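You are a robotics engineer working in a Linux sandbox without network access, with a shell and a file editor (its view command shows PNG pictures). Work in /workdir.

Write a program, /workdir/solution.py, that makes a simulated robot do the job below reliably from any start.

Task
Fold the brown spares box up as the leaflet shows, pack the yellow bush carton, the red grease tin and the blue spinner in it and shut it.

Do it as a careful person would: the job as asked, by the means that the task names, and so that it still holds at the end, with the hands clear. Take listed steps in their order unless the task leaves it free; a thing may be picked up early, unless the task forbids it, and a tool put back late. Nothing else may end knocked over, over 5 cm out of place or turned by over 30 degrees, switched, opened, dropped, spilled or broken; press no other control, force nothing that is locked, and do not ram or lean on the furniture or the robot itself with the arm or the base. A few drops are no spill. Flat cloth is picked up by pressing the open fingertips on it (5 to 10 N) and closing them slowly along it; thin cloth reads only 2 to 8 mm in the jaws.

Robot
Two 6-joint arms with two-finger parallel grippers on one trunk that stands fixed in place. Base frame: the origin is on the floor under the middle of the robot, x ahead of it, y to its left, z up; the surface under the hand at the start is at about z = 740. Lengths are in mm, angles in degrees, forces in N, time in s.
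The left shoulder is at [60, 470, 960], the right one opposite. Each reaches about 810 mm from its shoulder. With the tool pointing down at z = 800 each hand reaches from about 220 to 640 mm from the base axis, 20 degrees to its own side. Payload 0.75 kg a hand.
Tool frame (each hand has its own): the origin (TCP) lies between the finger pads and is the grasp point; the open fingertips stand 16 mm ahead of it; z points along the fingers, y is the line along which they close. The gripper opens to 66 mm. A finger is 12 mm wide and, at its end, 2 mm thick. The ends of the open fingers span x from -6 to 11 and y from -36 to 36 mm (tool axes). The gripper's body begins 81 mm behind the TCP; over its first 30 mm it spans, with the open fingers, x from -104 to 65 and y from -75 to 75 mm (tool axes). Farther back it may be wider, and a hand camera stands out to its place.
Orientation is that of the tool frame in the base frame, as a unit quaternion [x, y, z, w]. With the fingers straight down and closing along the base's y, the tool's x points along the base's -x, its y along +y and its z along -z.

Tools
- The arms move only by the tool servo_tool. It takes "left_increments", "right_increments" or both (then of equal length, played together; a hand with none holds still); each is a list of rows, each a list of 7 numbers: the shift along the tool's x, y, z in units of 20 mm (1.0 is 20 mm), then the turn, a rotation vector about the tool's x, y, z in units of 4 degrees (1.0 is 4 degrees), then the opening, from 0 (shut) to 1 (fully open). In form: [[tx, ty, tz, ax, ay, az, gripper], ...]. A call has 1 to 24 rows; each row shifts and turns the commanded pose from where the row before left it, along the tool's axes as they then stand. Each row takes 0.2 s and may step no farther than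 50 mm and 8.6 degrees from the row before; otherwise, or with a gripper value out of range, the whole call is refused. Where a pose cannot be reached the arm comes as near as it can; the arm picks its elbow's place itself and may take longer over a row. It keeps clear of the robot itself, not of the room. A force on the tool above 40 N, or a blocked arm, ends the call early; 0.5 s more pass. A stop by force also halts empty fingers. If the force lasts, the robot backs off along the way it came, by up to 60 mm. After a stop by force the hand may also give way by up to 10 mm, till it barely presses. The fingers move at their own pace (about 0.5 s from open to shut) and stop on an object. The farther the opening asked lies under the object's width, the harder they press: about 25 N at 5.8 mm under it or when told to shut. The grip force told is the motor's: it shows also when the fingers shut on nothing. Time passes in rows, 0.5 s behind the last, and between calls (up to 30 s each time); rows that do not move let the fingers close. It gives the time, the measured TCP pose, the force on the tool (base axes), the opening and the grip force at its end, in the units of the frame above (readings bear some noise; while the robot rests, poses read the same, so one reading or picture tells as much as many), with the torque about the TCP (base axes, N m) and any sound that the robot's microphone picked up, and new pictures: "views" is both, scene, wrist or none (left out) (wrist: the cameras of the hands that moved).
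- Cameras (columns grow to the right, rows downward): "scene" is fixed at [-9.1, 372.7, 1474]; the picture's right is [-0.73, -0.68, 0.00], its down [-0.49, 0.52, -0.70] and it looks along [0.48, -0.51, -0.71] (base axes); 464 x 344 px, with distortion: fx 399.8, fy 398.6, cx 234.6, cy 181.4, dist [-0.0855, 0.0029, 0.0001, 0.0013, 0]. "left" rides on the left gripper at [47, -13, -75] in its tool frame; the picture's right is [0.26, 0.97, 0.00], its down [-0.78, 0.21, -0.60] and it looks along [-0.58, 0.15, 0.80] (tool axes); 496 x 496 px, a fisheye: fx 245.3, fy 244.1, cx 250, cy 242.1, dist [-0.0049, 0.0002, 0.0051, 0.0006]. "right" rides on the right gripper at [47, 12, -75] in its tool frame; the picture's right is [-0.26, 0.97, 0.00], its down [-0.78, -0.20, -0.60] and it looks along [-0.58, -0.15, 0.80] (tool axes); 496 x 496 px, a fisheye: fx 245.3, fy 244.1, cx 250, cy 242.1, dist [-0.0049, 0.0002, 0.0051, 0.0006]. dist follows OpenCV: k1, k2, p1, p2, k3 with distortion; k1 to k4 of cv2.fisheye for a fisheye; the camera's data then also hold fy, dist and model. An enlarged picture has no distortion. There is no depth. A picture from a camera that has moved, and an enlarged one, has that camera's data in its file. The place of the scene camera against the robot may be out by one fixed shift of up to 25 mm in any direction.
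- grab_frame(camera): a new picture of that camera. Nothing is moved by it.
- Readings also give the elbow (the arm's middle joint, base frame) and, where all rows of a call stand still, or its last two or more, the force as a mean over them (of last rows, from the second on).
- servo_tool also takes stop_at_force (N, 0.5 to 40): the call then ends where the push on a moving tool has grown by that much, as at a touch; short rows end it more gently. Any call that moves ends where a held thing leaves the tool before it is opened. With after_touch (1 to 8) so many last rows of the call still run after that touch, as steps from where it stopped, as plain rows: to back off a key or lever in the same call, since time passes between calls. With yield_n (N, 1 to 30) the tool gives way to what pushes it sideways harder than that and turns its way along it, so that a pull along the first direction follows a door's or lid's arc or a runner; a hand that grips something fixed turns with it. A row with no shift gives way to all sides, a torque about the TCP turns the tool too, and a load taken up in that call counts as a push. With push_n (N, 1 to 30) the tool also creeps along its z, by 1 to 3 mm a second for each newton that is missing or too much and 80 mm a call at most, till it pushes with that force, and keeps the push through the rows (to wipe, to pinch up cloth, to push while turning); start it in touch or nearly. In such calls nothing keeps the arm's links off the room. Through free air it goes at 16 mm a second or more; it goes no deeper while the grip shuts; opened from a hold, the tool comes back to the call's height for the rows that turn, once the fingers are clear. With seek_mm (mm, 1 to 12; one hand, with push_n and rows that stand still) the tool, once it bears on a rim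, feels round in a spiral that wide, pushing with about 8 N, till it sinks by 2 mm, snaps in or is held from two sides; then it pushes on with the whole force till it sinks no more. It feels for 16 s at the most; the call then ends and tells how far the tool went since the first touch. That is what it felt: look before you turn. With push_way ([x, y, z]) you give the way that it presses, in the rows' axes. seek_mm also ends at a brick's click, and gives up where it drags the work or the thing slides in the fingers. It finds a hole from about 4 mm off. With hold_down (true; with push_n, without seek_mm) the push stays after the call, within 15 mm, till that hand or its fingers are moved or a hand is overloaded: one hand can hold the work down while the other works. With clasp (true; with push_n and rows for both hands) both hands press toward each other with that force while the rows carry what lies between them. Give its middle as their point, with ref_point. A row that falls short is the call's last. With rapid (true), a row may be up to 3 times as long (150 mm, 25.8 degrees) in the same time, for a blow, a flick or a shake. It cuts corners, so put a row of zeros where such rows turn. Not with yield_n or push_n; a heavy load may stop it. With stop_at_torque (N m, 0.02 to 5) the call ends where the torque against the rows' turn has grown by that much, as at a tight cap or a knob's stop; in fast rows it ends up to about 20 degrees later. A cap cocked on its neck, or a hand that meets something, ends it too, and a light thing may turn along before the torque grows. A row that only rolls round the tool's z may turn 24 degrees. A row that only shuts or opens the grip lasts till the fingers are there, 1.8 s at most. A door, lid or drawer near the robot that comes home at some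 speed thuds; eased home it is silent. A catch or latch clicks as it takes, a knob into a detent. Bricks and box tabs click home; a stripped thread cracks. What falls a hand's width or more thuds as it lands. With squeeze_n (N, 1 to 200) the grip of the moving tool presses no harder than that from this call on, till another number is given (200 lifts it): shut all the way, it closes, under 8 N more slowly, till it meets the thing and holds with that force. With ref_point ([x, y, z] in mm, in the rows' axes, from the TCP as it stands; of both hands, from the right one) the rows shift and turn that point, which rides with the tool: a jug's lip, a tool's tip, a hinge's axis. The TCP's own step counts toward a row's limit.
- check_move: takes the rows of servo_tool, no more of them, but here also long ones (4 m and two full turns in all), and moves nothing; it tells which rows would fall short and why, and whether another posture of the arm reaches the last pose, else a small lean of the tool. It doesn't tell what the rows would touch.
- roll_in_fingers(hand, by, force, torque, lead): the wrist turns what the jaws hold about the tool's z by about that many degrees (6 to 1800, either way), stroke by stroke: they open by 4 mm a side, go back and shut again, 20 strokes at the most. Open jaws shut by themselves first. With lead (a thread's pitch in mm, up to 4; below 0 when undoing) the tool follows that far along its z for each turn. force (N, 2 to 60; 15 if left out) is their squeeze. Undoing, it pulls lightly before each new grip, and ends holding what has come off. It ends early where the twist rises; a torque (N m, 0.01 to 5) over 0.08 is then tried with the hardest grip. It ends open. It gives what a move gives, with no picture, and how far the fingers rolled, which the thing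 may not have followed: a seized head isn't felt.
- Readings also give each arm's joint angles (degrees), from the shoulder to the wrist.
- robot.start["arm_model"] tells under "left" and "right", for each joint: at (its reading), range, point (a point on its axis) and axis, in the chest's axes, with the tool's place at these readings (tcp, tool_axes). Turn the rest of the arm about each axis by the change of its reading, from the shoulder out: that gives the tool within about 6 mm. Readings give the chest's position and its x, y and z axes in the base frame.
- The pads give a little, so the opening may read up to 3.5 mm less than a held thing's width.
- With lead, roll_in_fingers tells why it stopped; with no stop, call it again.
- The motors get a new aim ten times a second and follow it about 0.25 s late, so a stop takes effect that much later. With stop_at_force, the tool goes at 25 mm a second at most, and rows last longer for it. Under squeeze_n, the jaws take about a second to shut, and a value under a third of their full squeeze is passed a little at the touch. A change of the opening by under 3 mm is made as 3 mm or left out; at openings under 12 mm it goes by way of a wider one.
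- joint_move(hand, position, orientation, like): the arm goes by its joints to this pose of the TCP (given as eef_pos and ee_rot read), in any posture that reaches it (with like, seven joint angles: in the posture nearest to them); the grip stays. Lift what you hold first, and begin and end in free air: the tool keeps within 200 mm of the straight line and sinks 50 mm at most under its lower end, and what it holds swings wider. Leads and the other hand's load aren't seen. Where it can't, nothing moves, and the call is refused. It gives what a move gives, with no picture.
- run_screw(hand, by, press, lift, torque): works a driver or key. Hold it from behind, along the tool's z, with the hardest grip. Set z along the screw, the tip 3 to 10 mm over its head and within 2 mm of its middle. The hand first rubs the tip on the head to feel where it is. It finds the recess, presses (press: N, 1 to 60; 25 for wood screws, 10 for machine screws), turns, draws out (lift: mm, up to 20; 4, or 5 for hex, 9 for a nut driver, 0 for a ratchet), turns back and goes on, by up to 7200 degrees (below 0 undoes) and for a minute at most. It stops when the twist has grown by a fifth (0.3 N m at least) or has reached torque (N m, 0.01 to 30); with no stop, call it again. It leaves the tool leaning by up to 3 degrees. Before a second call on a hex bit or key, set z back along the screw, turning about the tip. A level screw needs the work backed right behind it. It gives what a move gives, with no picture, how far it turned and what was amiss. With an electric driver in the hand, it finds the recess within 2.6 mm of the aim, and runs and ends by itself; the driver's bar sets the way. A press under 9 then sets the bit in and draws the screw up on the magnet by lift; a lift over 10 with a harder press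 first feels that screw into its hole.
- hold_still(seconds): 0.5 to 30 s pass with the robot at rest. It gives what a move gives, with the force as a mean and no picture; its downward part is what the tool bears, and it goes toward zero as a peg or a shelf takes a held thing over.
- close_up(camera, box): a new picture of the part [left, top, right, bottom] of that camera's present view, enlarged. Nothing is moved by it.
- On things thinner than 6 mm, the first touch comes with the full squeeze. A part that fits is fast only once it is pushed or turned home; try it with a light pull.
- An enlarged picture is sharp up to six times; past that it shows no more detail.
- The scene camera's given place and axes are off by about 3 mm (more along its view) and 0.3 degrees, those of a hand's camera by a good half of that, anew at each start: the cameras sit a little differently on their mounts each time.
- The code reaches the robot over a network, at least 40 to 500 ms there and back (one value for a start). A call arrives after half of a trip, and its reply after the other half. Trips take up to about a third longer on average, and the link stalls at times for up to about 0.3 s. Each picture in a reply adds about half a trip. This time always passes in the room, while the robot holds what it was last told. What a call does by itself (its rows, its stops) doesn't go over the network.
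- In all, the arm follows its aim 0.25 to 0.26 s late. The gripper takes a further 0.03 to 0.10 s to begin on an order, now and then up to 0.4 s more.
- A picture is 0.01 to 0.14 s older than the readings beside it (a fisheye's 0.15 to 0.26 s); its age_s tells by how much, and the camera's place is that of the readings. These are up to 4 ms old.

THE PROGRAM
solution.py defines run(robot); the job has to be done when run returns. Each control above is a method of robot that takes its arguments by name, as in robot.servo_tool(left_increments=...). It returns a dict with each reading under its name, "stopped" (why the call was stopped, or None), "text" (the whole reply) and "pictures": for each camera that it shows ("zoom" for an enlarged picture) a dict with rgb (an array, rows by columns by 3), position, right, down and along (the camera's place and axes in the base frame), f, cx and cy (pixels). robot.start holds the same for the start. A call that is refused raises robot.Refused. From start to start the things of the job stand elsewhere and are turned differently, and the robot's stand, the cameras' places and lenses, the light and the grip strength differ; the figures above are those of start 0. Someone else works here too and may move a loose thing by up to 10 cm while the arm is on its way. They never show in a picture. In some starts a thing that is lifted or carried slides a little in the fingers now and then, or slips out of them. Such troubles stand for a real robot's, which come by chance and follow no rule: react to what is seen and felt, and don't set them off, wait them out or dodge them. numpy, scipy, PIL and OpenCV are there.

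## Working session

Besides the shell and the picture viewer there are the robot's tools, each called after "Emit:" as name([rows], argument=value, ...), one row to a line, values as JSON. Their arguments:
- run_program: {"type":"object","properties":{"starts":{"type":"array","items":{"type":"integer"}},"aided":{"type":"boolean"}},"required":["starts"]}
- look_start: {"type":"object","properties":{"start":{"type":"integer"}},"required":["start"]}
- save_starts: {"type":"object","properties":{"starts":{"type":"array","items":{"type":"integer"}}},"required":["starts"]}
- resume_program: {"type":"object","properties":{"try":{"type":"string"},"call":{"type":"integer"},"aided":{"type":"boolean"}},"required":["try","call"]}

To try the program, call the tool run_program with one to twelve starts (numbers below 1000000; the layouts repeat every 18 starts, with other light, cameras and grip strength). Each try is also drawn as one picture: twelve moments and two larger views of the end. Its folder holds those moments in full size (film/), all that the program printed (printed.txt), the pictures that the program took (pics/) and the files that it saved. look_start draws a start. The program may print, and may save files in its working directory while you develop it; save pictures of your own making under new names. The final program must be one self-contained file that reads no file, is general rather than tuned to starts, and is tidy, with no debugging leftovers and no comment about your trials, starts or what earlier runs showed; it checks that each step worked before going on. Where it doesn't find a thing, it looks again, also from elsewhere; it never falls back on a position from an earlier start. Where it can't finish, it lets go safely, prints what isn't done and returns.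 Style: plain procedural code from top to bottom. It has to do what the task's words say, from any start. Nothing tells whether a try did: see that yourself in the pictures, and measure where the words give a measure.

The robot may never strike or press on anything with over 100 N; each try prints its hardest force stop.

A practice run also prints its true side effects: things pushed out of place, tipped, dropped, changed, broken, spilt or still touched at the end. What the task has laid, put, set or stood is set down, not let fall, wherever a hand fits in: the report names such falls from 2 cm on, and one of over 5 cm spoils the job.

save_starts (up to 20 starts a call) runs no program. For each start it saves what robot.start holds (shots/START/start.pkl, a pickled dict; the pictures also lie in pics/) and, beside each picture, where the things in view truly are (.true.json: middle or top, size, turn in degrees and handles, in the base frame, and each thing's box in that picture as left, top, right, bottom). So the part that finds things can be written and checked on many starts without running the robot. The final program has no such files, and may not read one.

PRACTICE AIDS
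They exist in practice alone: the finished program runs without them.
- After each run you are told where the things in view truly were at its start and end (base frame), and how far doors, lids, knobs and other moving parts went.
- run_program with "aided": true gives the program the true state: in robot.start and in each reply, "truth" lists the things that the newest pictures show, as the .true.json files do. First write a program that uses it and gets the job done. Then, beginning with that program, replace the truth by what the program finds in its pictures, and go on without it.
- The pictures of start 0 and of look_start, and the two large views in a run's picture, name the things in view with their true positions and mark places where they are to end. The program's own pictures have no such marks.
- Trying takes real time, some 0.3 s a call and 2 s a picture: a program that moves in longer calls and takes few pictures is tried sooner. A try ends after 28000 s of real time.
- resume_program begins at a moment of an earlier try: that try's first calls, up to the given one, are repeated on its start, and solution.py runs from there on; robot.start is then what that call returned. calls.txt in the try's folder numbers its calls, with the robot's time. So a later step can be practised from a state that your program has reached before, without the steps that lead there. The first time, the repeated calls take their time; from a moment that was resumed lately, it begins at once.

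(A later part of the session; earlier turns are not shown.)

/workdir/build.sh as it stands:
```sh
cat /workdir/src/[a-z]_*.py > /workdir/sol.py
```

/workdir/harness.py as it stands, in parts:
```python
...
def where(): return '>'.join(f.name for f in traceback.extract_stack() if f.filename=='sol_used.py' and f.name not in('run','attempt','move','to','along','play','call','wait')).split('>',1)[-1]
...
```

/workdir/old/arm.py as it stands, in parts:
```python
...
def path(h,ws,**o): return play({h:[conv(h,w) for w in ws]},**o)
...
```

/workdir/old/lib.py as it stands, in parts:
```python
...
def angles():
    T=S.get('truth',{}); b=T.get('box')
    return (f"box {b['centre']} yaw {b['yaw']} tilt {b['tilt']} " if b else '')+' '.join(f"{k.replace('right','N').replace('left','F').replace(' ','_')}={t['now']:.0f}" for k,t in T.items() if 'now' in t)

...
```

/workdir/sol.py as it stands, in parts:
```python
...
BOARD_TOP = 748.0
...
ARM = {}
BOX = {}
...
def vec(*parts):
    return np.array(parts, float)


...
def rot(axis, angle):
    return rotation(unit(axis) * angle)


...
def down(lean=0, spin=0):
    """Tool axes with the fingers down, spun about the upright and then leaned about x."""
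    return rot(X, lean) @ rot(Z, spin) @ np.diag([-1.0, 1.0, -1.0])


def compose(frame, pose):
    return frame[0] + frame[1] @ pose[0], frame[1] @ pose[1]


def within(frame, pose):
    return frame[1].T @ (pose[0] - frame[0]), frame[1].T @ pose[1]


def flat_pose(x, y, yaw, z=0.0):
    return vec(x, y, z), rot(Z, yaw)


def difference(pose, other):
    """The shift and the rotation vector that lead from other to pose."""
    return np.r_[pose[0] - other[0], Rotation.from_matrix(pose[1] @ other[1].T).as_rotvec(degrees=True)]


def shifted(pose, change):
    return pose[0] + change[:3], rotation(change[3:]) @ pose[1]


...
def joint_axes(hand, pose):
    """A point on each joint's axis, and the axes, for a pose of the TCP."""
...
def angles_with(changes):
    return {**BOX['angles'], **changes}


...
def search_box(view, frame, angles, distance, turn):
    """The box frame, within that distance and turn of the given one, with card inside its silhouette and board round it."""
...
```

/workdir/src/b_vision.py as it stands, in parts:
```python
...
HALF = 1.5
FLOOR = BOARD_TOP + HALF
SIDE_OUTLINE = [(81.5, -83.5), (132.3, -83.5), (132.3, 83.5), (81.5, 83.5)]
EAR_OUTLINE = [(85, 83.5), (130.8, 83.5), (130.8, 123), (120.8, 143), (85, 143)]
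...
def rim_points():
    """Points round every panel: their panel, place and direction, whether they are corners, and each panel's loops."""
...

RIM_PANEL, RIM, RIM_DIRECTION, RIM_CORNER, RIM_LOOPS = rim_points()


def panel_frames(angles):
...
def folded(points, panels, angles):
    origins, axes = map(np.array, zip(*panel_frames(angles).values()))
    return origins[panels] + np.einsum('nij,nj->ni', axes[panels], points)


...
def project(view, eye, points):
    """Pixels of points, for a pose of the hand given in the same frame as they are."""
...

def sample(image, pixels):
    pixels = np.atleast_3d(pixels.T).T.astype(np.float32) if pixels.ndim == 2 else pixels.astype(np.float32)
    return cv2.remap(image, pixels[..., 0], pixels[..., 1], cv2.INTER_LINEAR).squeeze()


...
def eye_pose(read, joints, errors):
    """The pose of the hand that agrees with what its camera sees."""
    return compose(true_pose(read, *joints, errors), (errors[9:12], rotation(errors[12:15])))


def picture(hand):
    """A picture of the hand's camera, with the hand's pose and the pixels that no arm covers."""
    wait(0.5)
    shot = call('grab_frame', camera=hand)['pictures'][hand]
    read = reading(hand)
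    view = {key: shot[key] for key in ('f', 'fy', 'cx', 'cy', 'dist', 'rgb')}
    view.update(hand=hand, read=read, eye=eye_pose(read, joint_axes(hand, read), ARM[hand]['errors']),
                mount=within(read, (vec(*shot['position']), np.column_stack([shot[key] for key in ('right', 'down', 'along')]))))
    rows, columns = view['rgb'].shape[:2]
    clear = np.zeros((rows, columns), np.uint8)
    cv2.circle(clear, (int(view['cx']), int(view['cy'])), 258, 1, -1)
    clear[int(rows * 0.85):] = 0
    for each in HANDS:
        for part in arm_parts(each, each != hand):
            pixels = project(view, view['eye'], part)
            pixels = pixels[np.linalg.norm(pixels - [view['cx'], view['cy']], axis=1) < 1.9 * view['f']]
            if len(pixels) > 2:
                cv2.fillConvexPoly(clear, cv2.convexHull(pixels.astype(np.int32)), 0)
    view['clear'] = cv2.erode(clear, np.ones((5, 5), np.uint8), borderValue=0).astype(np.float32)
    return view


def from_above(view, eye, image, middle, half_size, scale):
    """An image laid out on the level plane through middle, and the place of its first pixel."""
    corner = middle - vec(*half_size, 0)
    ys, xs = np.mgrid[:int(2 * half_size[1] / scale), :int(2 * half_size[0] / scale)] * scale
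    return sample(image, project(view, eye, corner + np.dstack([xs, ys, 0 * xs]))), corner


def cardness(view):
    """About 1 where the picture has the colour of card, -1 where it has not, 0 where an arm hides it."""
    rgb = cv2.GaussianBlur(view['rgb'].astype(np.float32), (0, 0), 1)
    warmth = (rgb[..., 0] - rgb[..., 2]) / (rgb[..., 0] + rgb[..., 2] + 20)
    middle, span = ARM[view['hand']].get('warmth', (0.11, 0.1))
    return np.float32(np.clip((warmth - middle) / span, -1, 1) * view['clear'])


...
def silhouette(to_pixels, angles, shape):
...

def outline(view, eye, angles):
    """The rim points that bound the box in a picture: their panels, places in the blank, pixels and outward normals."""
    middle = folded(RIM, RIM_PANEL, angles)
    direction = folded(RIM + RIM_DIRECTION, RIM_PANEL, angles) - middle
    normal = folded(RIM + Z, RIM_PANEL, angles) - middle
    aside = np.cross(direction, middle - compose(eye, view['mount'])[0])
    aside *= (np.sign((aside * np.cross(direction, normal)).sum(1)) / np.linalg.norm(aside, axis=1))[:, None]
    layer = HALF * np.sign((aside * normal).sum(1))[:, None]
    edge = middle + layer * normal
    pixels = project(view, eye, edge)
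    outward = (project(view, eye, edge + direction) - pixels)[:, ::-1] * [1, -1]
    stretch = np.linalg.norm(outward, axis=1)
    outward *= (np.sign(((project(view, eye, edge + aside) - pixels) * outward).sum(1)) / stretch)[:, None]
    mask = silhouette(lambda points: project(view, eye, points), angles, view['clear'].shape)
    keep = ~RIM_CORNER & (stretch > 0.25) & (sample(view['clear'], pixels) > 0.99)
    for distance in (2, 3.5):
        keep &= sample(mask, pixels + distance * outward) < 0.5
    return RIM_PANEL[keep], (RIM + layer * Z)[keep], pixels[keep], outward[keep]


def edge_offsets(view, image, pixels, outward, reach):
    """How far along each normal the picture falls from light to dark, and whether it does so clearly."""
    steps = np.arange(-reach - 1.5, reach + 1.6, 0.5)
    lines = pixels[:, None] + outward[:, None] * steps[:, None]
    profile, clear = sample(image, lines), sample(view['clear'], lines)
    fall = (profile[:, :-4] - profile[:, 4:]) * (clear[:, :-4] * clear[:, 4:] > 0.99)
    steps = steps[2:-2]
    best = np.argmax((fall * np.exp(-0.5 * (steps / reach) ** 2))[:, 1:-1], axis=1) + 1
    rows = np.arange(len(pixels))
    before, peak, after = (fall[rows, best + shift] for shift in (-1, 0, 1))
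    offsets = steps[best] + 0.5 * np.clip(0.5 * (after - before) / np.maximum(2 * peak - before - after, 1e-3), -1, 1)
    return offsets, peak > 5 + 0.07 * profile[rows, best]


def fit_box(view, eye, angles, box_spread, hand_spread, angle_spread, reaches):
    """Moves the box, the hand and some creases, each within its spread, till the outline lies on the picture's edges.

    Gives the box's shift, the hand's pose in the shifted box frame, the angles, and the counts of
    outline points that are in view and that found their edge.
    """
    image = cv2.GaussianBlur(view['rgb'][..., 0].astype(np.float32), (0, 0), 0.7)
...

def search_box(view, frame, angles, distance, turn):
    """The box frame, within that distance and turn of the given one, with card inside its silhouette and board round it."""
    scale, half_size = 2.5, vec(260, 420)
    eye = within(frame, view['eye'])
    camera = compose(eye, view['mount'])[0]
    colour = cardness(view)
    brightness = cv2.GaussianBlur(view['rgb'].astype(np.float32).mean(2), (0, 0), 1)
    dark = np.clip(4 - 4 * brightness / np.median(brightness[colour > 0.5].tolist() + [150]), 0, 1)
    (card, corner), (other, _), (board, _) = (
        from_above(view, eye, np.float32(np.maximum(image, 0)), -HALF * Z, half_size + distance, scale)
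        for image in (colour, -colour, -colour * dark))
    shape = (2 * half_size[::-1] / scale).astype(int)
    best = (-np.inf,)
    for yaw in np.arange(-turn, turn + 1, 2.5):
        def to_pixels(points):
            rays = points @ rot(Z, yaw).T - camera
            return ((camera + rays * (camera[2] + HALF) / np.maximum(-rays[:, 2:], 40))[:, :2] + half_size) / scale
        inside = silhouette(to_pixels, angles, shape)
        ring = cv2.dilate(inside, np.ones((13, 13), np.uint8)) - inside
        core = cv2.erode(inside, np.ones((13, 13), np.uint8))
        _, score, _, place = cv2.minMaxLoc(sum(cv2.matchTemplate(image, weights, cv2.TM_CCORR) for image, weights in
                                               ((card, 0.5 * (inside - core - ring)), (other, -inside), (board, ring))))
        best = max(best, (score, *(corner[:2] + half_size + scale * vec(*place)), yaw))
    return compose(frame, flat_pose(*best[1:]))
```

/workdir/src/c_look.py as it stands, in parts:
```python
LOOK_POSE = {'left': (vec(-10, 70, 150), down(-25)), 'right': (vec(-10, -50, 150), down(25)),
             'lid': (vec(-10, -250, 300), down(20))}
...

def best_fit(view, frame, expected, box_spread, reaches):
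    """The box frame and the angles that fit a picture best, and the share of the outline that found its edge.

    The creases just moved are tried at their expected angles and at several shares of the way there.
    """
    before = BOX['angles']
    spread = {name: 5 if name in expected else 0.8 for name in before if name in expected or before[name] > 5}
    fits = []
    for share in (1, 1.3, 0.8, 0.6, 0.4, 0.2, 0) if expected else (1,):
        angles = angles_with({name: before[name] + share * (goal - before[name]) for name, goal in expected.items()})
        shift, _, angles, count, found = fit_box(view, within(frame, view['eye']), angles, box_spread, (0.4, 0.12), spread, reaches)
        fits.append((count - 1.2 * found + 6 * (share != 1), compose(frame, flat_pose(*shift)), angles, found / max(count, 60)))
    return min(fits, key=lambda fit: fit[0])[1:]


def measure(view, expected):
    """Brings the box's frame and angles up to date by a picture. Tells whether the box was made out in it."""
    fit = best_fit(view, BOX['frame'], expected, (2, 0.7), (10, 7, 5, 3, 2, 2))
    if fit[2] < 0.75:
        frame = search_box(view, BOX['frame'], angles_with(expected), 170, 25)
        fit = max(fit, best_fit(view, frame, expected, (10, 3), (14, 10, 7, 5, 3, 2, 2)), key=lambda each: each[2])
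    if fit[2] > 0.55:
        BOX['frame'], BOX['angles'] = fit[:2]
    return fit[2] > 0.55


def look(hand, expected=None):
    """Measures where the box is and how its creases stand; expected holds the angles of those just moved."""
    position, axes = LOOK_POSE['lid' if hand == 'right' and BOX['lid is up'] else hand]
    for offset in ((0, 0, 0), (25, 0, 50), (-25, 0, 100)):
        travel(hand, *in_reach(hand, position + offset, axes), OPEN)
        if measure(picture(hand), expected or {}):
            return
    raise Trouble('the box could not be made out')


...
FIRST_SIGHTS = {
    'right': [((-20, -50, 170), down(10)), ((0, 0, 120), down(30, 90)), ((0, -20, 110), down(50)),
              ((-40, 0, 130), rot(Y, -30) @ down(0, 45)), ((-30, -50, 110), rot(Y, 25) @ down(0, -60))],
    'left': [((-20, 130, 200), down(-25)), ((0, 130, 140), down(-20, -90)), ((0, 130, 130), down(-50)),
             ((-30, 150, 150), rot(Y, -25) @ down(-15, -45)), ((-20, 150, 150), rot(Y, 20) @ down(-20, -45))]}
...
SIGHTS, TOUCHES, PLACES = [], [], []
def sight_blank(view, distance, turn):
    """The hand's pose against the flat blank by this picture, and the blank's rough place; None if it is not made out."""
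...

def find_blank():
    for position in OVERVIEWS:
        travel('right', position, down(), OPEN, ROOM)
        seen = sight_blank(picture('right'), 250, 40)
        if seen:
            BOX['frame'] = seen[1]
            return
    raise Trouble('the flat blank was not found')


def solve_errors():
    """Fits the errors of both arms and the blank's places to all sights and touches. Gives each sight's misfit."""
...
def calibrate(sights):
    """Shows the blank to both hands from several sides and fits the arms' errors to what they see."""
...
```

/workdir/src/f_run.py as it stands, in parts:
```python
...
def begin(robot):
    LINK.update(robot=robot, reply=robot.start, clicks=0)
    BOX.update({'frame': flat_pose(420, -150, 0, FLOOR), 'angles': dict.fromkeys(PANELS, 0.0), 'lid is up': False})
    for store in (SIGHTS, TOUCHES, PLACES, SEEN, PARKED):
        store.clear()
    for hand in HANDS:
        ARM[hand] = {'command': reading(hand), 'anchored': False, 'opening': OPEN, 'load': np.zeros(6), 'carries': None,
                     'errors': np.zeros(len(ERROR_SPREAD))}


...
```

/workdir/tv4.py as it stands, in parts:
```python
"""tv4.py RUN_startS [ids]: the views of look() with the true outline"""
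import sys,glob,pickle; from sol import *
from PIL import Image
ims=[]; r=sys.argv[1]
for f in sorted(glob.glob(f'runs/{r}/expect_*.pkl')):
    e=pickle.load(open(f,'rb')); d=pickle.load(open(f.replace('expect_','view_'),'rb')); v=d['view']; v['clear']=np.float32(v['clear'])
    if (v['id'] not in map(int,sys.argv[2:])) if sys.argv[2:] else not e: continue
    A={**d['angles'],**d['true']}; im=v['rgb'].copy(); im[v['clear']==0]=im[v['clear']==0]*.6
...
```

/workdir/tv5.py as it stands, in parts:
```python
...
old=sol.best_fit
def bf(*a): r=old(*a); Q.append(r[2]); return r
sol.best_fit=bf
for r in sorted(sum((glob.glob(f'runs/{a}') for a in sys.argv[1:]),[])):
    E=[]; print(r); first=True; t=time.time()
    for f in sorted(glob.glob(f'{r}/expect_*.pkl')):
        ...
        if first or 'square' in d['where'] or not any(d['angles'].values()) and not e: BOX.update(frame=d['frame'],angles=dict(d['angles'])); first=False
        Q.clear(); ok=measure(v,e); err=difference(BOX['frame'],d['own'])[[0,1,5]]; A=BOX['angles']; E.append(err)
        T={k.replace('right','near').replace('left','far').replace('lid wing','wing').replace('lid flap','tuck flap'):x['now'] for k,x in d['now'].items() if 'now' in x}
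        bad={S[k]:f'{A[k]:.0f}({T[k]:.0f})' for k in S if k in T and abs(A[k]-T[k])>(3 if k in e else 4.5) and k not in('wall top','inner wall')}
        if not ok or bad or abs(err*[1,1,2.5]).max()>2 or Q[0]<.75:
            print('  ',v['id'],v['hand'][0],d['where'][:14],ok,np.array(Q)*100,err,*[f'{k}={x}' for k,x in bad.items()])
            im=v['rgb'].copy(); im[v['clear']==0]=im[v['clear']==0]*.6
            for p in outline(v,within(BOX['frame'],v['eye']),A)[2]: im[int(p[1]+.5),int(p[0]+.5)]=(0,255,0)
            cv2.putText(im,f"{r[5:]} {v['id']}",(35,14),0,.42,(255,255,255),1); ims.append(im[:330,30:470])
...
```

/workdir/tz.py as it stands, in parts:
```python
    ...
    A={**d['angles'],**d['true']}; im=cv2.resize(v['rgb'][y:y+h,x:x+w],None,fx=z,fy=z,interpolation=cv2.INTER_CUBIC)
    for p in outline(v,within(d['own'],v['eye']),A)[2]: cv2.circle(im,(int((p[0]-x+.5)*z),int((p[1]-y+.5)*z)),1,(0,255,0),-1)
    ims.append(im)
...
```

```bash
cd /workdir; cp -r src old/src_089b; python3 - <<'E'
import re
s=open('src/b_vision.py').read()
a=s.index('def outline(view'); b=s.index('def search_box')
new='''def outline(view, eye, angles):
    """The rim points that a picture can show: on the walls' fluted tops, and where the box stands out from the board.

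    Gives their panels, their places in the blank, whether they are fluted, their pixels, and the
    directions across and along the rim in the picture.
    """
    middle = folded(RIM, RIM_PANEL, angles)
    direction, normal = (folded(RIM + step, RIM_PANEL, angles) - middle for step in (RIM_DIRECTION, Z))
    face, rays = np.cross(direction, normal), middle - compose(eye, view['mount'])[0]
    aside = np.cross(direction, rays)
    aside *= (np.sign((aside * face).sum(1)) / np.linalg.norm(aside, axis=1))[:, None]
    lengthwise = project(view, eye, middle + direction) - project(view, eye, middle)
    stretch = np.linalg.norm(lengthwise, axis=1)
    covered = (RIM[:, 1] > 83.5) & (angles['wall top'] > 45) | (RIM[:, 1] < -83.5) & (angles['lid'] > 45)
    fluted = RIM_ON_TOP & ~covered & (stretch > 0.75) & (-(face * rays).sum(1) > 0.55 * np.linalg.norm(rays, axis=1))
    layer = HALF * np.where(fluted, -0.5, np.sign((aside * normal).sum(1)))[:, None]
    edge = middle + layer * normal
    pixels = project(view, eye, edge)
    outward = lengthwise[:, ::-1] * [1, -1]
    outward *= (np.sign(((project(view, eye, edge + aside) - pixels) * outward).sum(1)) / stretch)[:, None]
    bare = view['board'] * (1 - silhouette(lambda points: project(view, eye, points), angles, view['clear'].shape))
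    stands_out = (sample(bare, pixels + 2 * outward) > 0.5) & (sample(bare, pixels + 3.5 * outward) > 0.5)
    keep = ~RIM_CORNER & (stretch > 0.25) & (sample(view['clear'], pixels) > 0.99) & (fluted | stands_out)
    return (part[keep] for part in (RIM_PANEL, RIM + layer * Z, fluted, pixels, outward, lengthwise))


def edge_offsets(view, fluted, pixels, outward, lengthwise, reach):
    """How far along each normal the flutes lie, or else the card's colour ends, and whether that shows clearly."""
    steps = np.arange(-reach - 1.5, reach + 1.6, 0.5)
    lines = pixels[:, None] + outward[:, None] * steps[:, None]
    strips = np.array([sample(view['tones'], lines + lengthwise[:, None] * way) for way in np.linspace(-FLUTE, FLUTE, 9)])
    warmth, light, clear = strips[2:-2, ..., 0].max(0), strips[..., 1], sample(view['clear'], lines)
    fall = (warmth[:, :-4] - warmth[:, 4:]) / (3 + 0.15 * abs(warmth[:, 2:-2]).max(1, keepdims=True))
    ripple = (abs(light[2:] - light[:-2]).mean(0) - abs(light[4:] - light[:-4]).mean(0)) / (0.2 + 0.015 * light.mean((0, 2))[:, None])
    strength = np.where(fluted[:, None], cv2.GaussianBlur(ripple, (0, 1), 3)[:, 2:-2], fall) * (clear[:, :-4] * clear[:, 4:] > 0.99)
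    steps = steps[2:-2]
    best = np.argmax((strength * np.exp(-0.5 * (steps / reach) ** 2))[:, 1:-1], axis=1) + 1
    before, peak, after = (strength[np.arange(len(pixels)), best + shift] for shift in (-1, 0, 1))
    return steps[best] + 0.5 * np.clip(0.5 * (after - before) / np.maximum(2 * peak - before - after, 1e-3), -1, 1), peak > 1


def fit_box(view, eye, angles, box_spread, hand_spread, angle_spread, reaches):
    """Moves the box, the hand and some creases, each within its spread, till the outline lies on the picture's edges.

    Gives the box's shift, the hand's pose in the shifted box frame, the angles, and the counts of
    outline points that are in view and that found their edge.
    """
    spread = np.r_[np.repeat(box_spread, [2, 1]), np.repeat(hand_spread, 3), 0.3, list(angle_spread.values())]
    change = np.zeros(len(spread))

    def state(values):
        return (within(flat_pose(*values[:3]), shifted(eye, values[3:9])),
                {**angles, **{name: angles[name] + value for name, value in zip(angle_spread, values[10:])}})

    def misses(values):
        pose, bent = state(values)
        return ((project(view, pose, folded(points, panels, bent)) - edges) * outward).sum(1) + values[9] * ~fluted

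    for reach in reaches:
        panels, points, fluted, pixels, outward, lengthwise = outline(view, *state(change))
        if len(points) < 20:
            return change[:3], *state(change), 0, 0
        offsets, found = edge_offsets(view, fluted, pixels, outward, lengthwise, reach)
        edges = pixels + outward * offsets[:, None]
        miss = misses(change)
        slopes = np.stack([(misses(change + 0.01 * step) - miss) / 0.01 for step in np.eye(len(change))], axis=1)
        step = np.zeros(len(change))
        for _ in range(5):
            weights = 0.3 * found / (1 + ((miss + slopes @ step) / max(reach / 3, 1.2)) ** 2) ** 2
            step = -np.linalg.solve((slopes.T * weights) @ slopes + np.diag(spread ** -2.0),
                                    (slopes.T * weights) @ miss + change / spread ** 2)
        change += step
    return change[:3], *state(change), len(points), int((found & (abs(misses(change)) < 1.5)).sum())


def colour_maps(view, eye, middle, half_size, scale):
    """Where card, where anything else and where dark board shows on a level plane, and the place of the first pixel."""
    colour = cardness(view)
    light = cv2.GaussianBlur(view['tones'][..., 1], (0, 0), 1)
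    dark = np.clip(4 - 4 * light / np.median(light[colour > 0.5].tolist() + [150]), 0, 1)
    maps, corner = from_above(view, eye, np.float32(np.maximum(np.dstack([colour, -colour, -colour * dark]), 0)), middle, half_size, scale)
    return cv2.split(maps), corner


def best_match(maps, templates):
    """How well and at which pixel the maps together match their templates best."""
    return cv2.minMaxLoc(sum(cv2.matchTemplate(*pair, cv2.TM_CCORR) for pair in zip(maps, templates)))[1::2]


def search_board(view):
    """The outline of the dark work board under the blank."""
    scale, half_size = 3, vec(240, 450)
    (card, _, board), corner = colour_maps(view, view['eye'], vec(*BOX['frame'][0][:2], BOARD_TOP), half_size + 200, scale)
    corners = BOARD_SIZE / 2 * [(1, 1, 0), (-1, 1, 0), (-1, -1, 0), (1, -1, 0), (1, 1, 0)]
    best = (-np.inf,)
    for yaw in np.arange(-5, 5.1, 1):
        inside = np.zeros((2 * half_size[::-1] / scale).astype(int), np.float32)
        cv2.fillPoly(inside, [np.int32(((corners @ rot(Z, yaw).T)[:, :2] + half_size) / scale * 16)], 1, shift=4)
        ring = cv2.dilate(inside, np.ones((11, 11), np.uint8)) - inside
        score, place = best_match((card, board), (0.3 * ring, inside - ring))
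        best = max(best, (score, *(corner[:2] + half_size + scale * vec(*place)), yaw))
    corners = (corners - 3 * np.sign(corners)) @ rot(Z, best[3]).T + vec(*best[1:3], BOARD_TOP)
    return np.concatenate([np.linspace(*pair, 40) for pair in zip(corners, corners[1:])])


'''
s=s[:a]+new+s[b:]
a=s.index('    colour = cardness(view)\n    brightness'); b=s.index('    shape = (2 * half_size')
s=s[:a]+'    maps, corner = colour_maps(view, eye, -HALF * Z, half_size + distance, scale)\n'+s[b:]
a=s.index('        _, score, _, place = cv2.minMaxLoc(sum(cv2.matchTemplate(image'); b=s.index('        best = max(best, (score, *(corner[:2] + half_size + scale * vec(*place)), yaw))\n    return compose')
s=s[:a]+'        score, place = best_match(maps, (0.5 * (inside - core - ring), -inside, ring))\n'+s[b:]
s=s.replace("RIM_PANEL, RIM, RIM_DIRECTION, RIM_CORNER, RIM_LOOPS = rim_points()\n","RIM_PANEL, RIM, RIM_DIRECTION, RIM_CORNER, RIM_LOOPS = rim_points()\nRIM_ON_TOP = (abs(RIM[:, 0]) > 130) & (abs(RIM_DIRECTION[:, 1]) > 0.99)\n")
s=s.replace("FLOOR = BOARD_TOP + HALF\n","FLUTE = 7.65\nFLOOR = BOARD_TOP + HALF\nBOARD_SIZE = vec(350, 780, 0)\n")
s=s.replace('''    view['clear'] = cv2.erode(clear, np.ones((5, 5), np.uint8), borderValue=0).astype(np.float32)
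    return view
''','''    view['clear'] = cv2.erode(clear, np.ones((5, 5), np.uint8), borderValue=0).astype(np.float32)
    return with_tones(view)


def with_tones(view):
    """Adds the pixels' warmth and lightness to a picture, and which of them have the board behind them."""
    rgb = cv2.GaussianBlur(np.float32(view['rgb'] / ARM[view['hand']].get('white', 1)), (0, 0), 0.6)
    board = np.full(view['clear'].shape, BOX['board'] is None, np.float32)
    if BOX['board'] is not None:
        cv2.fillPoly(board, [np.int32(project(view, view['eye'], BOX['board']))], 1)
    return {**view, 'tones': np.dstack([rgb[..., 0] - rgb[..., 2], rgb.mean(2)]), 'board': board}
''')
s=s.replace('''def sample(image, pixels):
    pixels = np.atleast_3d(pixels.T).T.astype(np.float32) if pixels.ndim == 2 else pixels.astype(np.float32)
    return cv2.remap(image, pixels[..., 0], pixels[..., 1], cv2.INTER_LINEAR).squeeze()
''','''def sample(image, pixels):
    grid = np.float32(pixels).reshape(len(pixels), -1, 2)
    return cv2.remap(image, grid[..., 0], grid[..., 1], cv2.INTER_LINEAR).reshape(pixels.shape[:-1] + image.shape[2:])
''')
open('src/b_vision.py','w').write(s)
s=open('src/f_run.py').read()
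s=s.replace("'lid is up': False})","'lid is up': False,\n                'board': None})")
open('src/f_run.py','w').write(s)
s=open('src/c_look.py').read()
s=s.replace('''        seen = sight_blank(picture('right'), 250, 40)
        if seen:
            BOX['frame'] = seen[1]
            return
''','''        view = picture('right')
        seen = sight_blank(view, 250, 40)
        if seen:
            BOX['frame'] = seen[1]
            return view
''').replace('''    find_blank()
    calibrate(FIRST_SIGHTS)
''','''    view = find_blank()
    calibrate(FIRST_SIGHTS)
    view['eye'] = eye_pose(view['read'], joint_axes('right', view['read']), ARM['right']['errors'])
    BOX['board'] = search_board(view)
''')
open('src/c_look.py','w').write(s)
E
sh build.sh
cat > tb.py <<'E'
"""board search and calibration sights on saved runs"""
import sys,glob,pickle,time; from sol import *; import sol
np.set_printoptions(precision=1,suppress=True,linewidth=220)
def load(f):
    d=pickle.load(open(f,'rb')); v=d['view']; v['clear']=np.float32(v['clear']); ARM[v['hand']]=d['arm']; d['view']=with_tones(v); return d
def board_of(r):
    fs=sorted(glob.glob(f'{r}/view_*.pkl')); BOX['board']=None
    st=pickle.load(open(f'{r}/state_1.pkl','rb'))[0]; d=load(fs[0]); v=d['view']; ARM.update(st['ARM']); BOX['frame']=st['BOX']['frame']
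    v['eye']=eye_pose(v['read'],joint_axes('right',v['read']),ARM['right']['errors']); return search_board(v),d
if __name__=='__main__':
  for r in sorted(sum((glob.glob(f'runs/{a}') for a in sys.argv[1:]),[])):
    t=time.time(); B,d=board_of(r); b=d['now'].get('black work board'); e=B[39]-B[0]
    print(r,'board err',B.mean(0)[:2]-b['centre'][:2],round(np.degrees(np.arctan2(-e[1],-e[0]))-b['yaw']-90,1),round(time.time()-t,1),end=' | ')
    old=pickle.load(open(f'{r}/sights.pkl','rb')); SIGHTS[:]=old[0]; TOUCHES[:]=old[1]; PLACES[:]=old[2]; m0=solve_errors(); f0=difference(BOX['frame'],old[3])[[0,1,5]]; q=[]; new=[]
    of=sol.fit_box
    def fb(*a): x=of(*a); q.append(x[4]/max(x[3],1)); return x
    sol.fit_box=fb; keep=dict(ARM)
    for f in sorted(glob.glob(f'{r}/view_*.pkl')):
        d=pickle.load(open(f,'rb'))
        if 'calibrate' not in d['where']: continue
        k=int(int(f[-8:-4])>60 and len(PLACES)>1); BOX['board']=B if k else None; d=load(f); v=d['view']; BOX.update(frame=d['frame'],angles=d['angles']); s=sight_blank(v,70,15)
        if s: new.append((v['hand'],v['read'],joint_axes(v['hand'],v['read']),s[0],k))
    sol.fit_box=of; SIGHTS[:]=new; m1=solve_errors()
    print(len(old[0]),len(new),'misfit',m0.mean().round(2),m1.mean().round(2),m1.max().round(1),'off',f0,difference(BOX['frame'],old[3])[[0,1,5]],'ratio',np.percentile(q,[0,10,50])*100)
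E
OMP_NUM_THREADS=1 python3 tb.py '089_*' 088_start11
```

```text
runs/088_start11 board err [ 4.4 -1.4] -1.0 0.1 | 25 25 misfit 0.86 0.77 1.8 off [ 4.3 -3.7 -0.6] [ 4.1 -3.5 -0.6] ratio [93.5 95.8 98.2]
runs/089_start0 board err [3.3 9.3] 1.0 0.1 | 24 24 misfit 1.03 1.07 2.7 off [2.  1.8 0.6] [0.6 2.1 0.4] ratio [50.9 82.5 90.9]
runs/089_start1 board err [3.8 7.2] 0.0 0.1 | 10 10 misfit 0.86 0.64 1.0 off [2.4 1.5 0.4] [2.2 2.2 0.4] ratio [97.2 97.4 98.7]
runs/089_start10 board err [1.9 9.9] 1.0 0.1 | 10 10 misfit 0.69 0.73 1.1 off [0.9 4.2 0.4] [1.2 4.3 0.4] ratio [96.  96.1 97.8]
runs/089_start14 board err [   3.2 -149.6] -2.0 0.1 | 25 24 misfit 0.91 0.94 2.1 off [5.  4.  0.1] [5.5 3.2 0.1] ratio [82.4 92.7 97.8]
runs/089_start2 board err [-109.8    6.8] -7.0 0.1 | 9 8 misfit 0.96 6.15 31.0 off [-2.1 -2.9 -0.2] [-2.9  6.3 -0.5] ratio [51.4 51.8 69.2]
runs/089_start5 board err [ 6.3 -3.1] -1.0 0.1 | 25 24 misfit 0.84 0.86 1.9 off [ 5.8 -4.7 -0.3] [ 5.7 -5.4 -0.3] ratio [56.8 91.9 97.8]
```

```bash
cd /workdir; cat > /tmp/a.py <<'E'
import sys; sys.path.insert(0,'/workdir')
from tb import *
from PIL import Image
ims=[]
for r in ('089_start14','089_start2'):
    B,d=board_of('runs/'+r); v=d['view']; im=v['rgb'].copy(); cv2.polylines(im,[np.int32(project(v,v['eye'],B))],True,(255,0,0)); ims.append(im[:420])
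    print(d['arm'].get('warmth'),ARM['right']['warmth'],ARM['right']['white'],ARM['left']['white'])
BOX['board']=None
for f in [f for f in sorted(glob.glob('runs/089_start2/view_*.pkl'))][1:11]:
    d=load(f); v=d['view']; BOX.update(frame=d['frame'],angles=d['angles']); frame=search_box(v,BOX['frame'],BOX['angles'],70,15)
    _,eye,_,c,fo=fit_box(v,within(frame,v['eye']),BOX['angles'],(0.01,0.01),(30,6),{},(24,18,12,8,6,4,3,2,2)); print(c,fo,end=' | ')
    im=v['rgb'].copy(); o=list(outline(v,eye,BOX['angles'])); off,ok=edge_offsets(v,*o[2:],2)
    for p,k,x in zip(o[3],ok,off): im[int(p[1]+.5),int(p[0]+.5)]=(0,255,0) if k and abs(x)<1.5 else (255,0,0)
    ims.append(im[:420])
ims=ims[:8]
Image.fromarray(np.vstack([np.hstack(ims[i:i+4]) for i in range(0,len(ims),4)])).save('v.png')
E
OMP_NUM_THREADS=1 python3 /tmp/a.py
```

```text
None (np.float64(0.1404639175257732), np.float64(0.07302405498281787)) [1. 1. 1.] [1.1 1.  1. ]
None (np.float64(0.07380952380952381), np.float64(0.06587301587301587)) [1. 1. 1.] [0.9 1.  1.1]
282 230 | 143 96 | 146 103 | 144 74 | 173 167 | 234 216 | 158 107 | 263 194 | 187 127 | 139 72 | 
```

View /workdir/v.png

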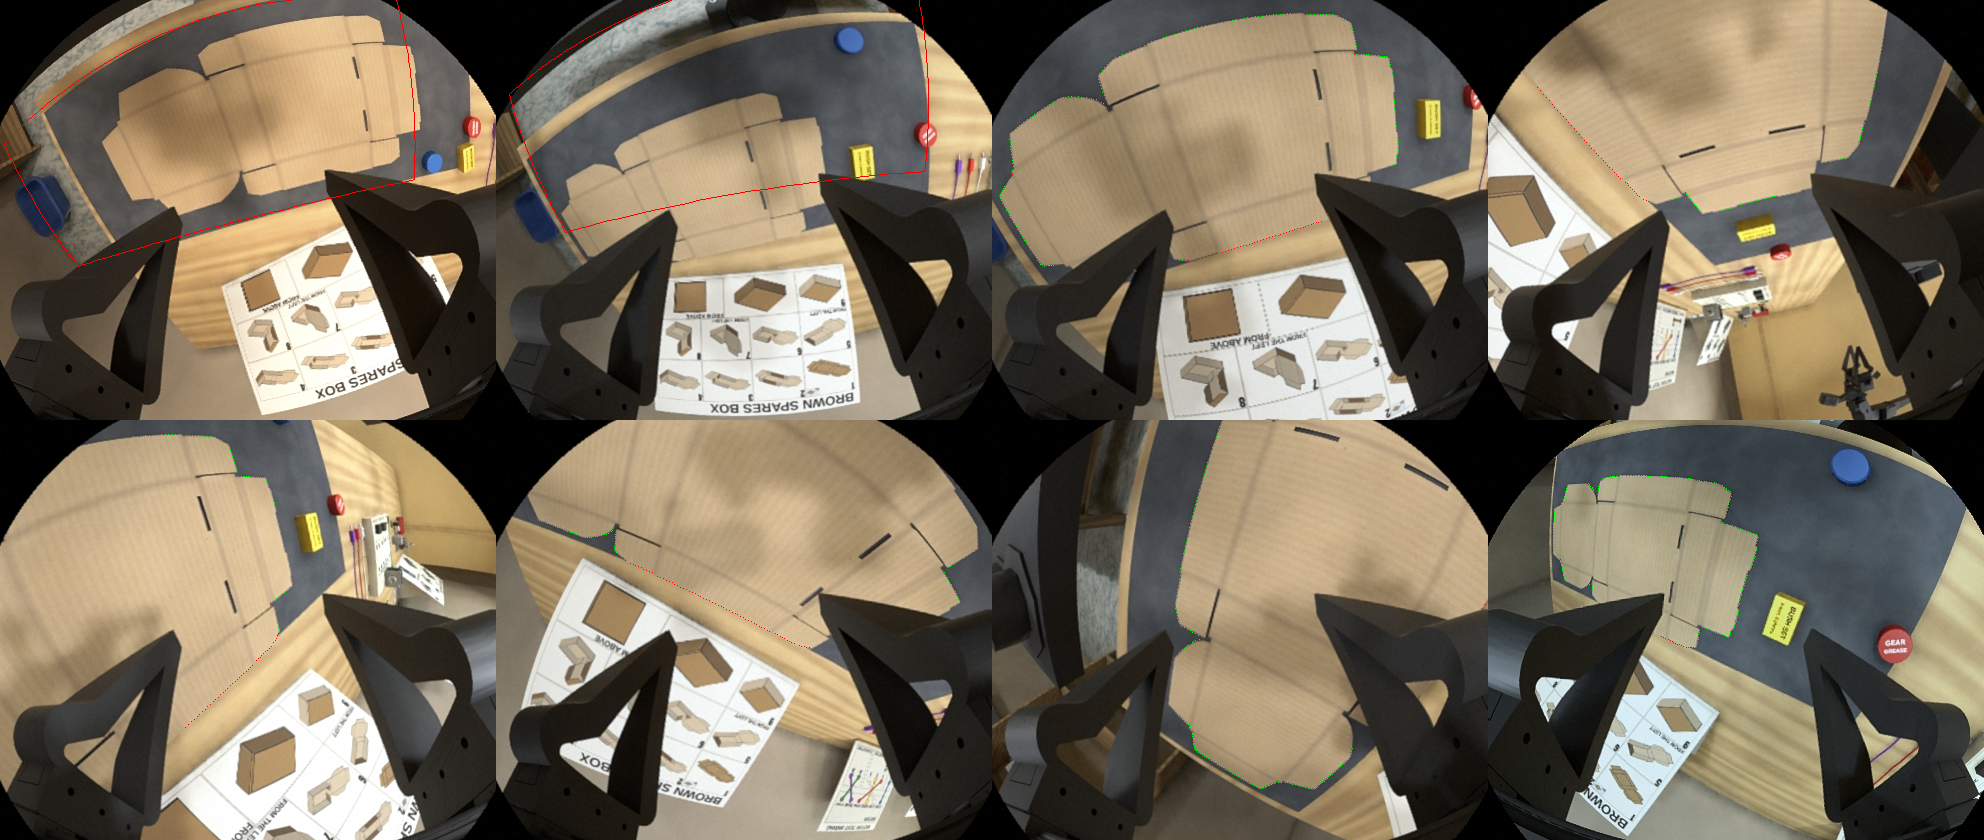

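```bash
cd /workdir; python3 - <<'E'
s=open('src/b_vision.py').read()
s=s.replace('''    corners = BOARD_SIZE / 2 *''','''    blank = silhouette(lambda points: (BOX['frame'][0] + points @ BOX['frame'][1].T - corner)[:, :2] / scale, BOX['angles'], card.shape)
    corners = BOARD_SIZE / 2 *''')
s=s.replace("best_match((card, board), (0.3 * ring, inside - ring))","best_match((card * (1 - blank), board, blank), (ring - inside, -ring, inside))")
s=s.replace("np.arange(-5, 5.1, 1)","np.arange(-5, 5.1, 0.5)")
open('src/b_vision.py','w').write(s)
E
sh build.sh; sed -i 's/m1.max().round(1),/np.sort(m1)[-3:],/' tb.py; OMP_NUM_THREADS=1 python3 tb.py '089_*' '08[78]_*' | sed 's/runs.//; s/misfit//; s/board err//' | cut -c1-170
```

```text
Traceback (most recent call last):
  File "/workdir/tb.py", line 12, in <module>
    t=time.time(); B,d=board_of(r); b=d['now'].get('black work board'); e=B[39]-B[0]
                       ~~~~~~~~^^^
  File "/workdir/tb.py", line 9, in board_of
    v['eye']=eye_pose(v['read'],joint_axes('right',v['read']),ARM['right']['errors']); return search_board(v),d
                                                                                              ~~~~~~~~~~~~^^^
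  File "/workdir/sol.py", line 698, in search_board
    blank = silhouette(lambda points: (BOX['frame'][0] + points @ BOX['frame'][1].T - corner)[:, :2] / scale, BOX['angles'], card.shape)
                                                                                                              ~~~^^^^^^^^^^
KeyError: 'angles'
```

```bash
cd /workdir; sed -i "s/BOX\['frame'\]=st\['BOX'\]\['frame'\]/BOX.update(st['BOX'])/" tb.py;  OMP_NUM_THREADS=1 python3 tb.py '089_*' '087_*' | sed 's/runs.//; s/misfit//; s/board err//' | cut -c1-170
```

```text
087_start1  [2.7 4.8] 0.0 0.3 | 10 10  0.74 0.63 [0.7 0.9 1.3] off [1.4 2.2 0.5] [1.4 2.8 0.5] ratio [97.5 98.  98.7]
087_start11  [ 1.  -0.8] -0.5 0.3 | 10 10  0.54 0.48 [0.5 0.5 1.5] off [ 3.  -3.5 -0.7] [ 3.  -3.8 -0.6] ratio [96.7 97.  98.5]
087_start2  [ 1.6 -3.1] -0.5 0.2 | 9 8  0.83 6.98 [ 5.3 15.1 31.8] off [-1.7 -3.8  0. ] [-4.1  3.4 -0. ] ratio [48.6 51.5 69.7]
087_start5  [ 3.3 -2.2] 0.5 0.2 | 10 10  0.63 0.68 [0.8 1.  1.2] off [ 4.6 -4.9 -0.5] [ 4.3 -5.2 -0.5] ratio [97.7 97.7 98.4]
089_start0  [3.3 6.3] 0.5 0.2 | 24 24  1.03 1.11 [2.4 2.7 2.7] off [2.  1.8 0.6] [0.7 2.2 0.4] ratio [51.3 84.  91.7]
089_start1  [3.8 4.2] 0.0 0.3 | 10 10  0.86 0.64 [0.8 0.9 1. ] off [2.4 1.5 0.4] [2.2 2.2 0.4] ratio [97.2 97.4 98.7]
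089_start10  [-1.1  6.9] 1.5 0.2 | 10 10  0.69 0.73 [1.  1.1 1.1] off [0.9 4.2 0.4] [1.2 4.3 0.4] ratio [96.  96.1 97.8]
089_start14  [6.2 9.4] -0.5 0.2 | 25 25  0.91 0.85 [1.2 1.4 1.9] off [5.  4.  0.1] [4.3 4.2 0.1] ratio [93.1 95.2 97.7]
089_start2  [1.2 0.8] -0.5 0.2 | 9 8  0.96 6.15 [ 3.6 11.1 31. ] off [-2.1 -2.9 -0.2] [-2.9  6.3 -0.5] ratio [51.4 51.8 69.2]
089_start5  [ 6.3 -3.1] -0.5 0.2 | 25 24  0.84 0.86 [1.3 1.6 1.9] off [ 5.8 -4.7 -0.3] [ 5.7 -5.4 -0.3] ratio [56.8 91.9 97.8]
```

```bash
cd /workdir; python3 - <<'E'
s=open('src/b_vision.py').read()
s=s.replace("(3 + 0.15 * abs(warmth[:, 2:-2]).max(1, keepdims=True))","(5 + 0.07 * warmth.max(1, keepdims=True))")
a=s.index('def with_tones'); b=s.index('def from_above')
s=s[:a]+'''def with_tones(view):
    """Adds the pixels' warmth and lightness to a picture, and which of them have the board behind them.

    Till the board's extent is known, plain red serves for warmth, as it does not fall off toward the white leaflet.
    """
    rgb = cv2.GaussianBlur(np.float32(view['rgb'] / ARM[view['hand']].get('white', 1)), (0, 0), 0.6)
    warmth, board = rgb[..., 0], np.ones_like(view['clear'])
    if BOX['board'] is not None:
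        warmth = rgb[..., 0] - rgb[..., 2]
        board = cv2.fillPoly(0 * board, [np.int32(project(view, view['eye'], BOX['board']))], 1)
    return {**view, 'tones': np.dstack([warmth, rgb.mean(2)]), 'board': board}


'''+s[b:]
open('src/b_vision.py','w').write(s)
s=open('tv5.py').read()
s=s.replace("from PIL import Image","from PIL import Image; import tb")
s=s.replace("E=[]; print(r);","BOX['board']=tb.board_of(r)[0]; E=[]; print(r);").replace("ARM[v['hand']]=d['arm']\n","ARM[v['hand']]=d['arm']; v=with_tones(v)\n")
s=s.replace("for p in outline(v,within(BOX['frame'],v['eye']),A)[2]: im[int(p[1]+.5),int(p[0]+.5)]=(0,255,0)",
"o=list(outline(v,within(BOX['frame'],v['eye']),A))\n            for p,x,k in zip(o[3],*edge_offsets(v,*o[2:],2)) if len(o[0]) else []: im[int(p[1]+.5),int(p[0]+.5)]=(0,255,0) if k and abs(x)<1.5 else (255,0,0)")
s=s.replace("Q.clear();","""for n in ('near','far'):
            if e.get(n+' side',0)>80: e.update({n+' front ear':-7,n+' back ear':-7})
        if e.get('front wall',0)>80: e.update({'near side':89,'far side':89,'near front ear':90,'far front ear':90})
        Q.clear();""")
open('tv5.py','w').write(s)
for f in ('tv4.py','tz.py'):
    s=open(f).read().replace("v['clear']=np.float32(v['clear'])","v['clear']=np.float32(v['clear']); v['board']=v['clear']*0+1").replace("in outline(v,within(d['own'],v['eye']),A)[2]","in list(outline(v,within(d['own'],v['eye']),A))[3]"); open(f,'w').write(s)
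E
sh build.sh; (OMP_NUM_THREADS=1 python3 tb.py '089_*' '087_start2' | sed 's/runs.//; s/misfit//; s/board err//' | cut -c1-170 > /tmp/o1) & OMP_NUM_THREADS=1 python3 tv5.py 089_start14 089_start0 089_start5 088_start11 | cut -c1-150; wait; cat /tmp/o1
```

```text
runs/088_start11
   143 r square_blank>l True [29.5 98.3] [-0.1 -1.   0.1]
   352 r fold_side>look True [92.5] [0.2 0.5 0.1] eFF=-7(-3) eFB=-6(-3)
   420 r raise_front>lo True [83.8] [-0.5  0.9  0.4] fw=10(3)
   737 l check_contents True [ 1.  88.6] [ 0.6  0.7 -0. ] bk=38(30)
   mean [-0.1  0.3  0.1] std [0.5 0.5 0.1] 37 11
runs/089_start0
   142 r square_blank>l True [ 0.  97.4] [ 0.3 -0.3 -0.3]
   154 r square_blank>l True [28. 96.] [ 0.1 -0.6  0.1]
   165 r square_blank>l True [72.  95.5] [ 0.7 -0.3 -0. ]
   261 r fold_side>look True [92.9] [0.2 0.6 0. ] sN=12(15)
   343 r fold_side>look True [92.2] [-0.3  0.2  0.2] eFF=-7(-3) eFB=-7(-3)
   463 r look True [63.  75.1] [ 0.7 24.6  0.2] fw=90(52)
   471 r look False [49.1 49.7] [ 0.7 24.6  0.4] fw=90(54)
   486 r fold_ear>look True [59.9 58.5] [ 3.5 25.1  0.2] eNB=7(87) fw=90(48)
   500 r fold_ear>look True [60.  58.3] [ 3.8 25.7  0.2] sF=87(92) eNB=7(87) eFB=31(88) fw=90(37)
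   505 r look True [79.1] [ 1.7 25.9  0.2] eNB=7(87) eFB=31(88) fw=90(41)
   521 l look True [64.8 62.7] [ 1.6 21.5 -0.2] fw=90(41)
   537 r look True [65.  95.2] [-0.6 -0.1  0. ] eNB=7(89) eFB=31(88) fw=90(41)
   560 r fold_wing>look True [96.5] [-0.8 -0.2 -0. ] eNB=7(89) eFB=31(88) fw=90(41)
   582 r fold_wing>look True [94.8] [-1.   0.2  0. ] eNB=7(89) eFB=31(88) fw=90(41)
   603 r fold_tuck>look True [75.1] [-0.6  1.8  0.3] eNB=7(89) eFB=31(88) fw=90(35) tk=65(78)
   609 l look True [52.4 79.5] [ 1.3 36.6 -0.1] eNB=7(89) eFB=31(88) fw=90(41) tk=65(78)
   mean [0.3 5.7 0.1] std [ 1.  10.9  0.2] 33 18
runs/089_start14
   150 r square_blank>l True [43.2 98.3] [-0.4 -0.1  0.4]
   265 r fold_side>look True [98.9] [0.  1.  0.2] sN=16(19)
   353 r fold_side>look True [93.5] [-0.4  0.   0.1] eFF=-7(-1) eFB=-7(-1)
   435 r raise_front>lo True [93.7] [-0.5  0.6  0.3] fw=8(3)
   605 r fold_wing>look True [98.] [-2.3  1.   0.2]
   748 r look True [88.4] [-2.1  0.3  0.1]
   769 r look True [91.4] [-1.5 -0.8 -0.1] wN=119(93)
   mean [-0.8  0.   0.1] std [0.7 0.5 0.1] 42 13
runs/089_start5
   149 r square_blank>l True [16.4 98.1] [-0.4 -0.8  0.1]
   160 r square_blank>l True [91.5] [2.9 0.2 0.3]
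   187 r square_blank>l True [83.] [-0.4 -4.6 -0.1]
   386 r fold_side>look True [93.1] [0.3 0.7 0.2] eFF=-7(-1) eFB=-7(-1)
   391 l look True [90.] [-0.3  0.5  0.1] eFF=-7(-1) eFB=-7(-1)
   401 l look True [90.6] [-0.2  0.7  0.2] eFF=-7(-1) eFB=-7(-1)
   415 l fold_ear>look True [91.4] [-0.7  0.2 -0.1] eFF=-7(-1) eFB=-7(-0)
   432 l fold_ear>look True [91.5] [-0.3  0.4 -0. ] eFB=-7(-0)
   437 l look True [95.4] [-0.4  0.4 -0. ] eFB=-7(-0)
   454 r raise_front>lo True [76.7] [-0.5  0.6  0.3] eFB=-7(-0)
   471 l look True [90.2] [-0.1  0.1 -0. ] eFB=-7(-0)
   508 l look True [96.9] [-0.5  0.   0. ] eFB=-7(-0)
   514 r look True [95.7] [ 0.4 -0.2  0.1] eFB=-7(-0)
   522 r look True [93.7] [ 0.3 -0.3  0.1] eFB=-7(-0)
   537 r fold_ear>look True [94.7] [ 1.8 -1.1 -0.6] eFB=-7(-0)
   mean [-0.1  0.1  0. ] std [0.7 0.9 0.2] 44 12
087_start2  [ 1.6 -3.1] -0.5 0.6 | 9 9  0.83 0.86 [1.2 1.2 1.6] off [-1.7 -3.8  0. ] [-2.1 -3.3 -0. ] ratio [52.9 59.4 73.8]
089_start0  [3.3 6.3] 0.5 0.2 | 24 25  1.03 1.19 [2.5 2.9 3.1] off [2.  1.8 0.6] [0.9 1.8 0.4] ratio [84.5 86.9 93.6]
089_start1  [3.8 4.2] 0.0 0.2 | 10 10  0.86 0.77 [0.9 0.9 1.2] off [2.4 1.5 0.4] [2.2 1.6 0.4] ratio [95.9 97.3 98.6]
089_start10  [-1.1  6.9] 1.5 0.2 | 10 10  0.69 0.74 [1.  1.2 1.2] off [0.9 4.2 0.4] [0.8 4.1 0.4] ratio [95.2 96.4 97.7]
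089_start14  [6.2 9.4] -0.5 0.3 | 25 25  0.91 0.85 [1.2 1.3 1.9] off [5.  4.  0.1] [4.5 3.9 0.1] ratio [94.  95.5 97.8]
089_start2  [1.2 0.8] -0.5 0.2 | 9 9  0.96 0.99 [1.1 1.7 1.8] off [-2.1 -2.9 -0.2] [-2.4 -2.3 -0.2] ratio [52.4 61.7 72.8]
089_start5  [ 6.3 -3.1] -0.5 0.2 | 25 24  0.84 0.9 [1.4 1.8 1.9] off [ 5.8 -4.7 -0.3] [ 5.5 -5.2 -0.3] ratio [54.1 91.9 98.1]
```

```bash
cd /workdir; python3 - <<'E'
s=open('src/c_look.py').read()
a=s.index('def best_fit'); b=s.index('def look(')
s=s[:a]+'''def best_fit(view, frame, expected, box_spread, reaches):
    """The share of the outline that finds its edge, the box frame and the angles, as they fit a picture best.

    The creases just moved are tried at their expected angles and at several shares of the way there.
    """
    before = BOX['angles']
    spread = {name: 5 if name in expected else 0.8 for name in before if name in expected or before[name]}
    moved = any(abs(goal - before[name]) > 8 for name, goal in expected.items())
    fits = []
    for share in (1, 0.8, 0.6, 0.4, 0.2, 0) if moved else (1,):
        angles = angles_with({name: before[name] + share * (goal - before[name]) for name, goal in expected.items()})
        shift, _, angles, count, found = fit_box(view, within(frame, view['eye']), angles, box_spread, (0.4, 0.12), spread, reaches)
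        fits.append((1.5 * found - count + 8 * (share == 1), found / max(count, 60), compose(frame, flat_pose(*shift)), angles))
    return max(fits, key=lambda fit: fit[0])[1:]


def measure(view, expected):
    """Brings the box's frame and angles up to date by a picture. Tells whether the box was made out in it."""
    fit = best_fit(view, BOX['frame'], expected, (2.5, 0.8), (12, 8, 6, 4, 3, 2, 2))
    if fit[0] < 0.93:
        frame = search_box(view, BOX['frame'], angles_with(expected), 170, 25)
        wide = best_fit(view, frame, expected, (10, 3), (14, 10, 7, 5, 3, 2, 2))
        if wide[0] > max(fit[0] + 0.04, 0.84):
            fit = wide
    if fit[0] > 0.72:
        BOX['frame'], BOX['angles'] = fit[1:]
    return fit[0] > 0.72


'''+s[b:]
s=s.replace("'right': (vec(-10, -50, 150), down(25))","'right': (vec(-10, -75, 150), down(25))")
open('src/c_look.py','w').write(s)
s=open('tv5.py').read()
s=s.replace("Q.append(r[2])","Q.append(r[0])").replace("Q[0]<.75","max(Q)<.9").replace("k not in('wall top','inner wall')","k not in('wall top','inner wall') and T[k]>0")
open('tv5.py','w').write(s)
E
sh build.sh; OMP_NUM_THREADS=1 python3 tv5.py 089_start14 089_start5 088_start11 | cut -c1-150
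```

```text
runs/088_start11
   420 r raise_front>lo True [84.6 81.8] [-0.5  1.2  0.4] fw=10(3)
   471 l look True [97.] [ 0.6 -0.9 -0.3] fw=86(90)
   477 r look True [95.2] [ 0.7 -2.5 -0.3]
   486 r look True [91.4 89.9] [ 0.4 -3.2 -0.2]
   500 r fold_ear>look True [95.5] [ 0.4 -1.5 -0. ] eNB=92(88)
   518 r fold_ear>look True [94.7] [-0.3 -1.1 -0. ] eNB=92(88)
   523 r look True [94.9] [-0.5 -1.2 -0.1] eNB=92(88)
   737 l check_contents True [18.4 90.3] [ 0.9 -1.1 -0.2] eNB=92(86) bk=38(30)
   mean [-0.1 -0.1  0.1] std [0.5 1.  0.2] 37 8
runs/089_start14
   265 r fold_side>look True [98.9] [0.  1.  0.2] sN=16(19)
   435 r raise_front>lo True [93.3] [-0.4  0.5  0.3] fw=8(3)
   605 r fold_wing>look True [94.2] [-2.2  1.4  0.3]
   mean [-0.7  0.1  0.2] std [0.6 0.6 0.1] 42 11
runs/089_start5
   454 r raise_front>lo True [79.9 76.6] [-0.5  1.1  0.2]
   mean [-0.2  0.2  0. ] std [0.6 0.6 0.1] 44 17
```

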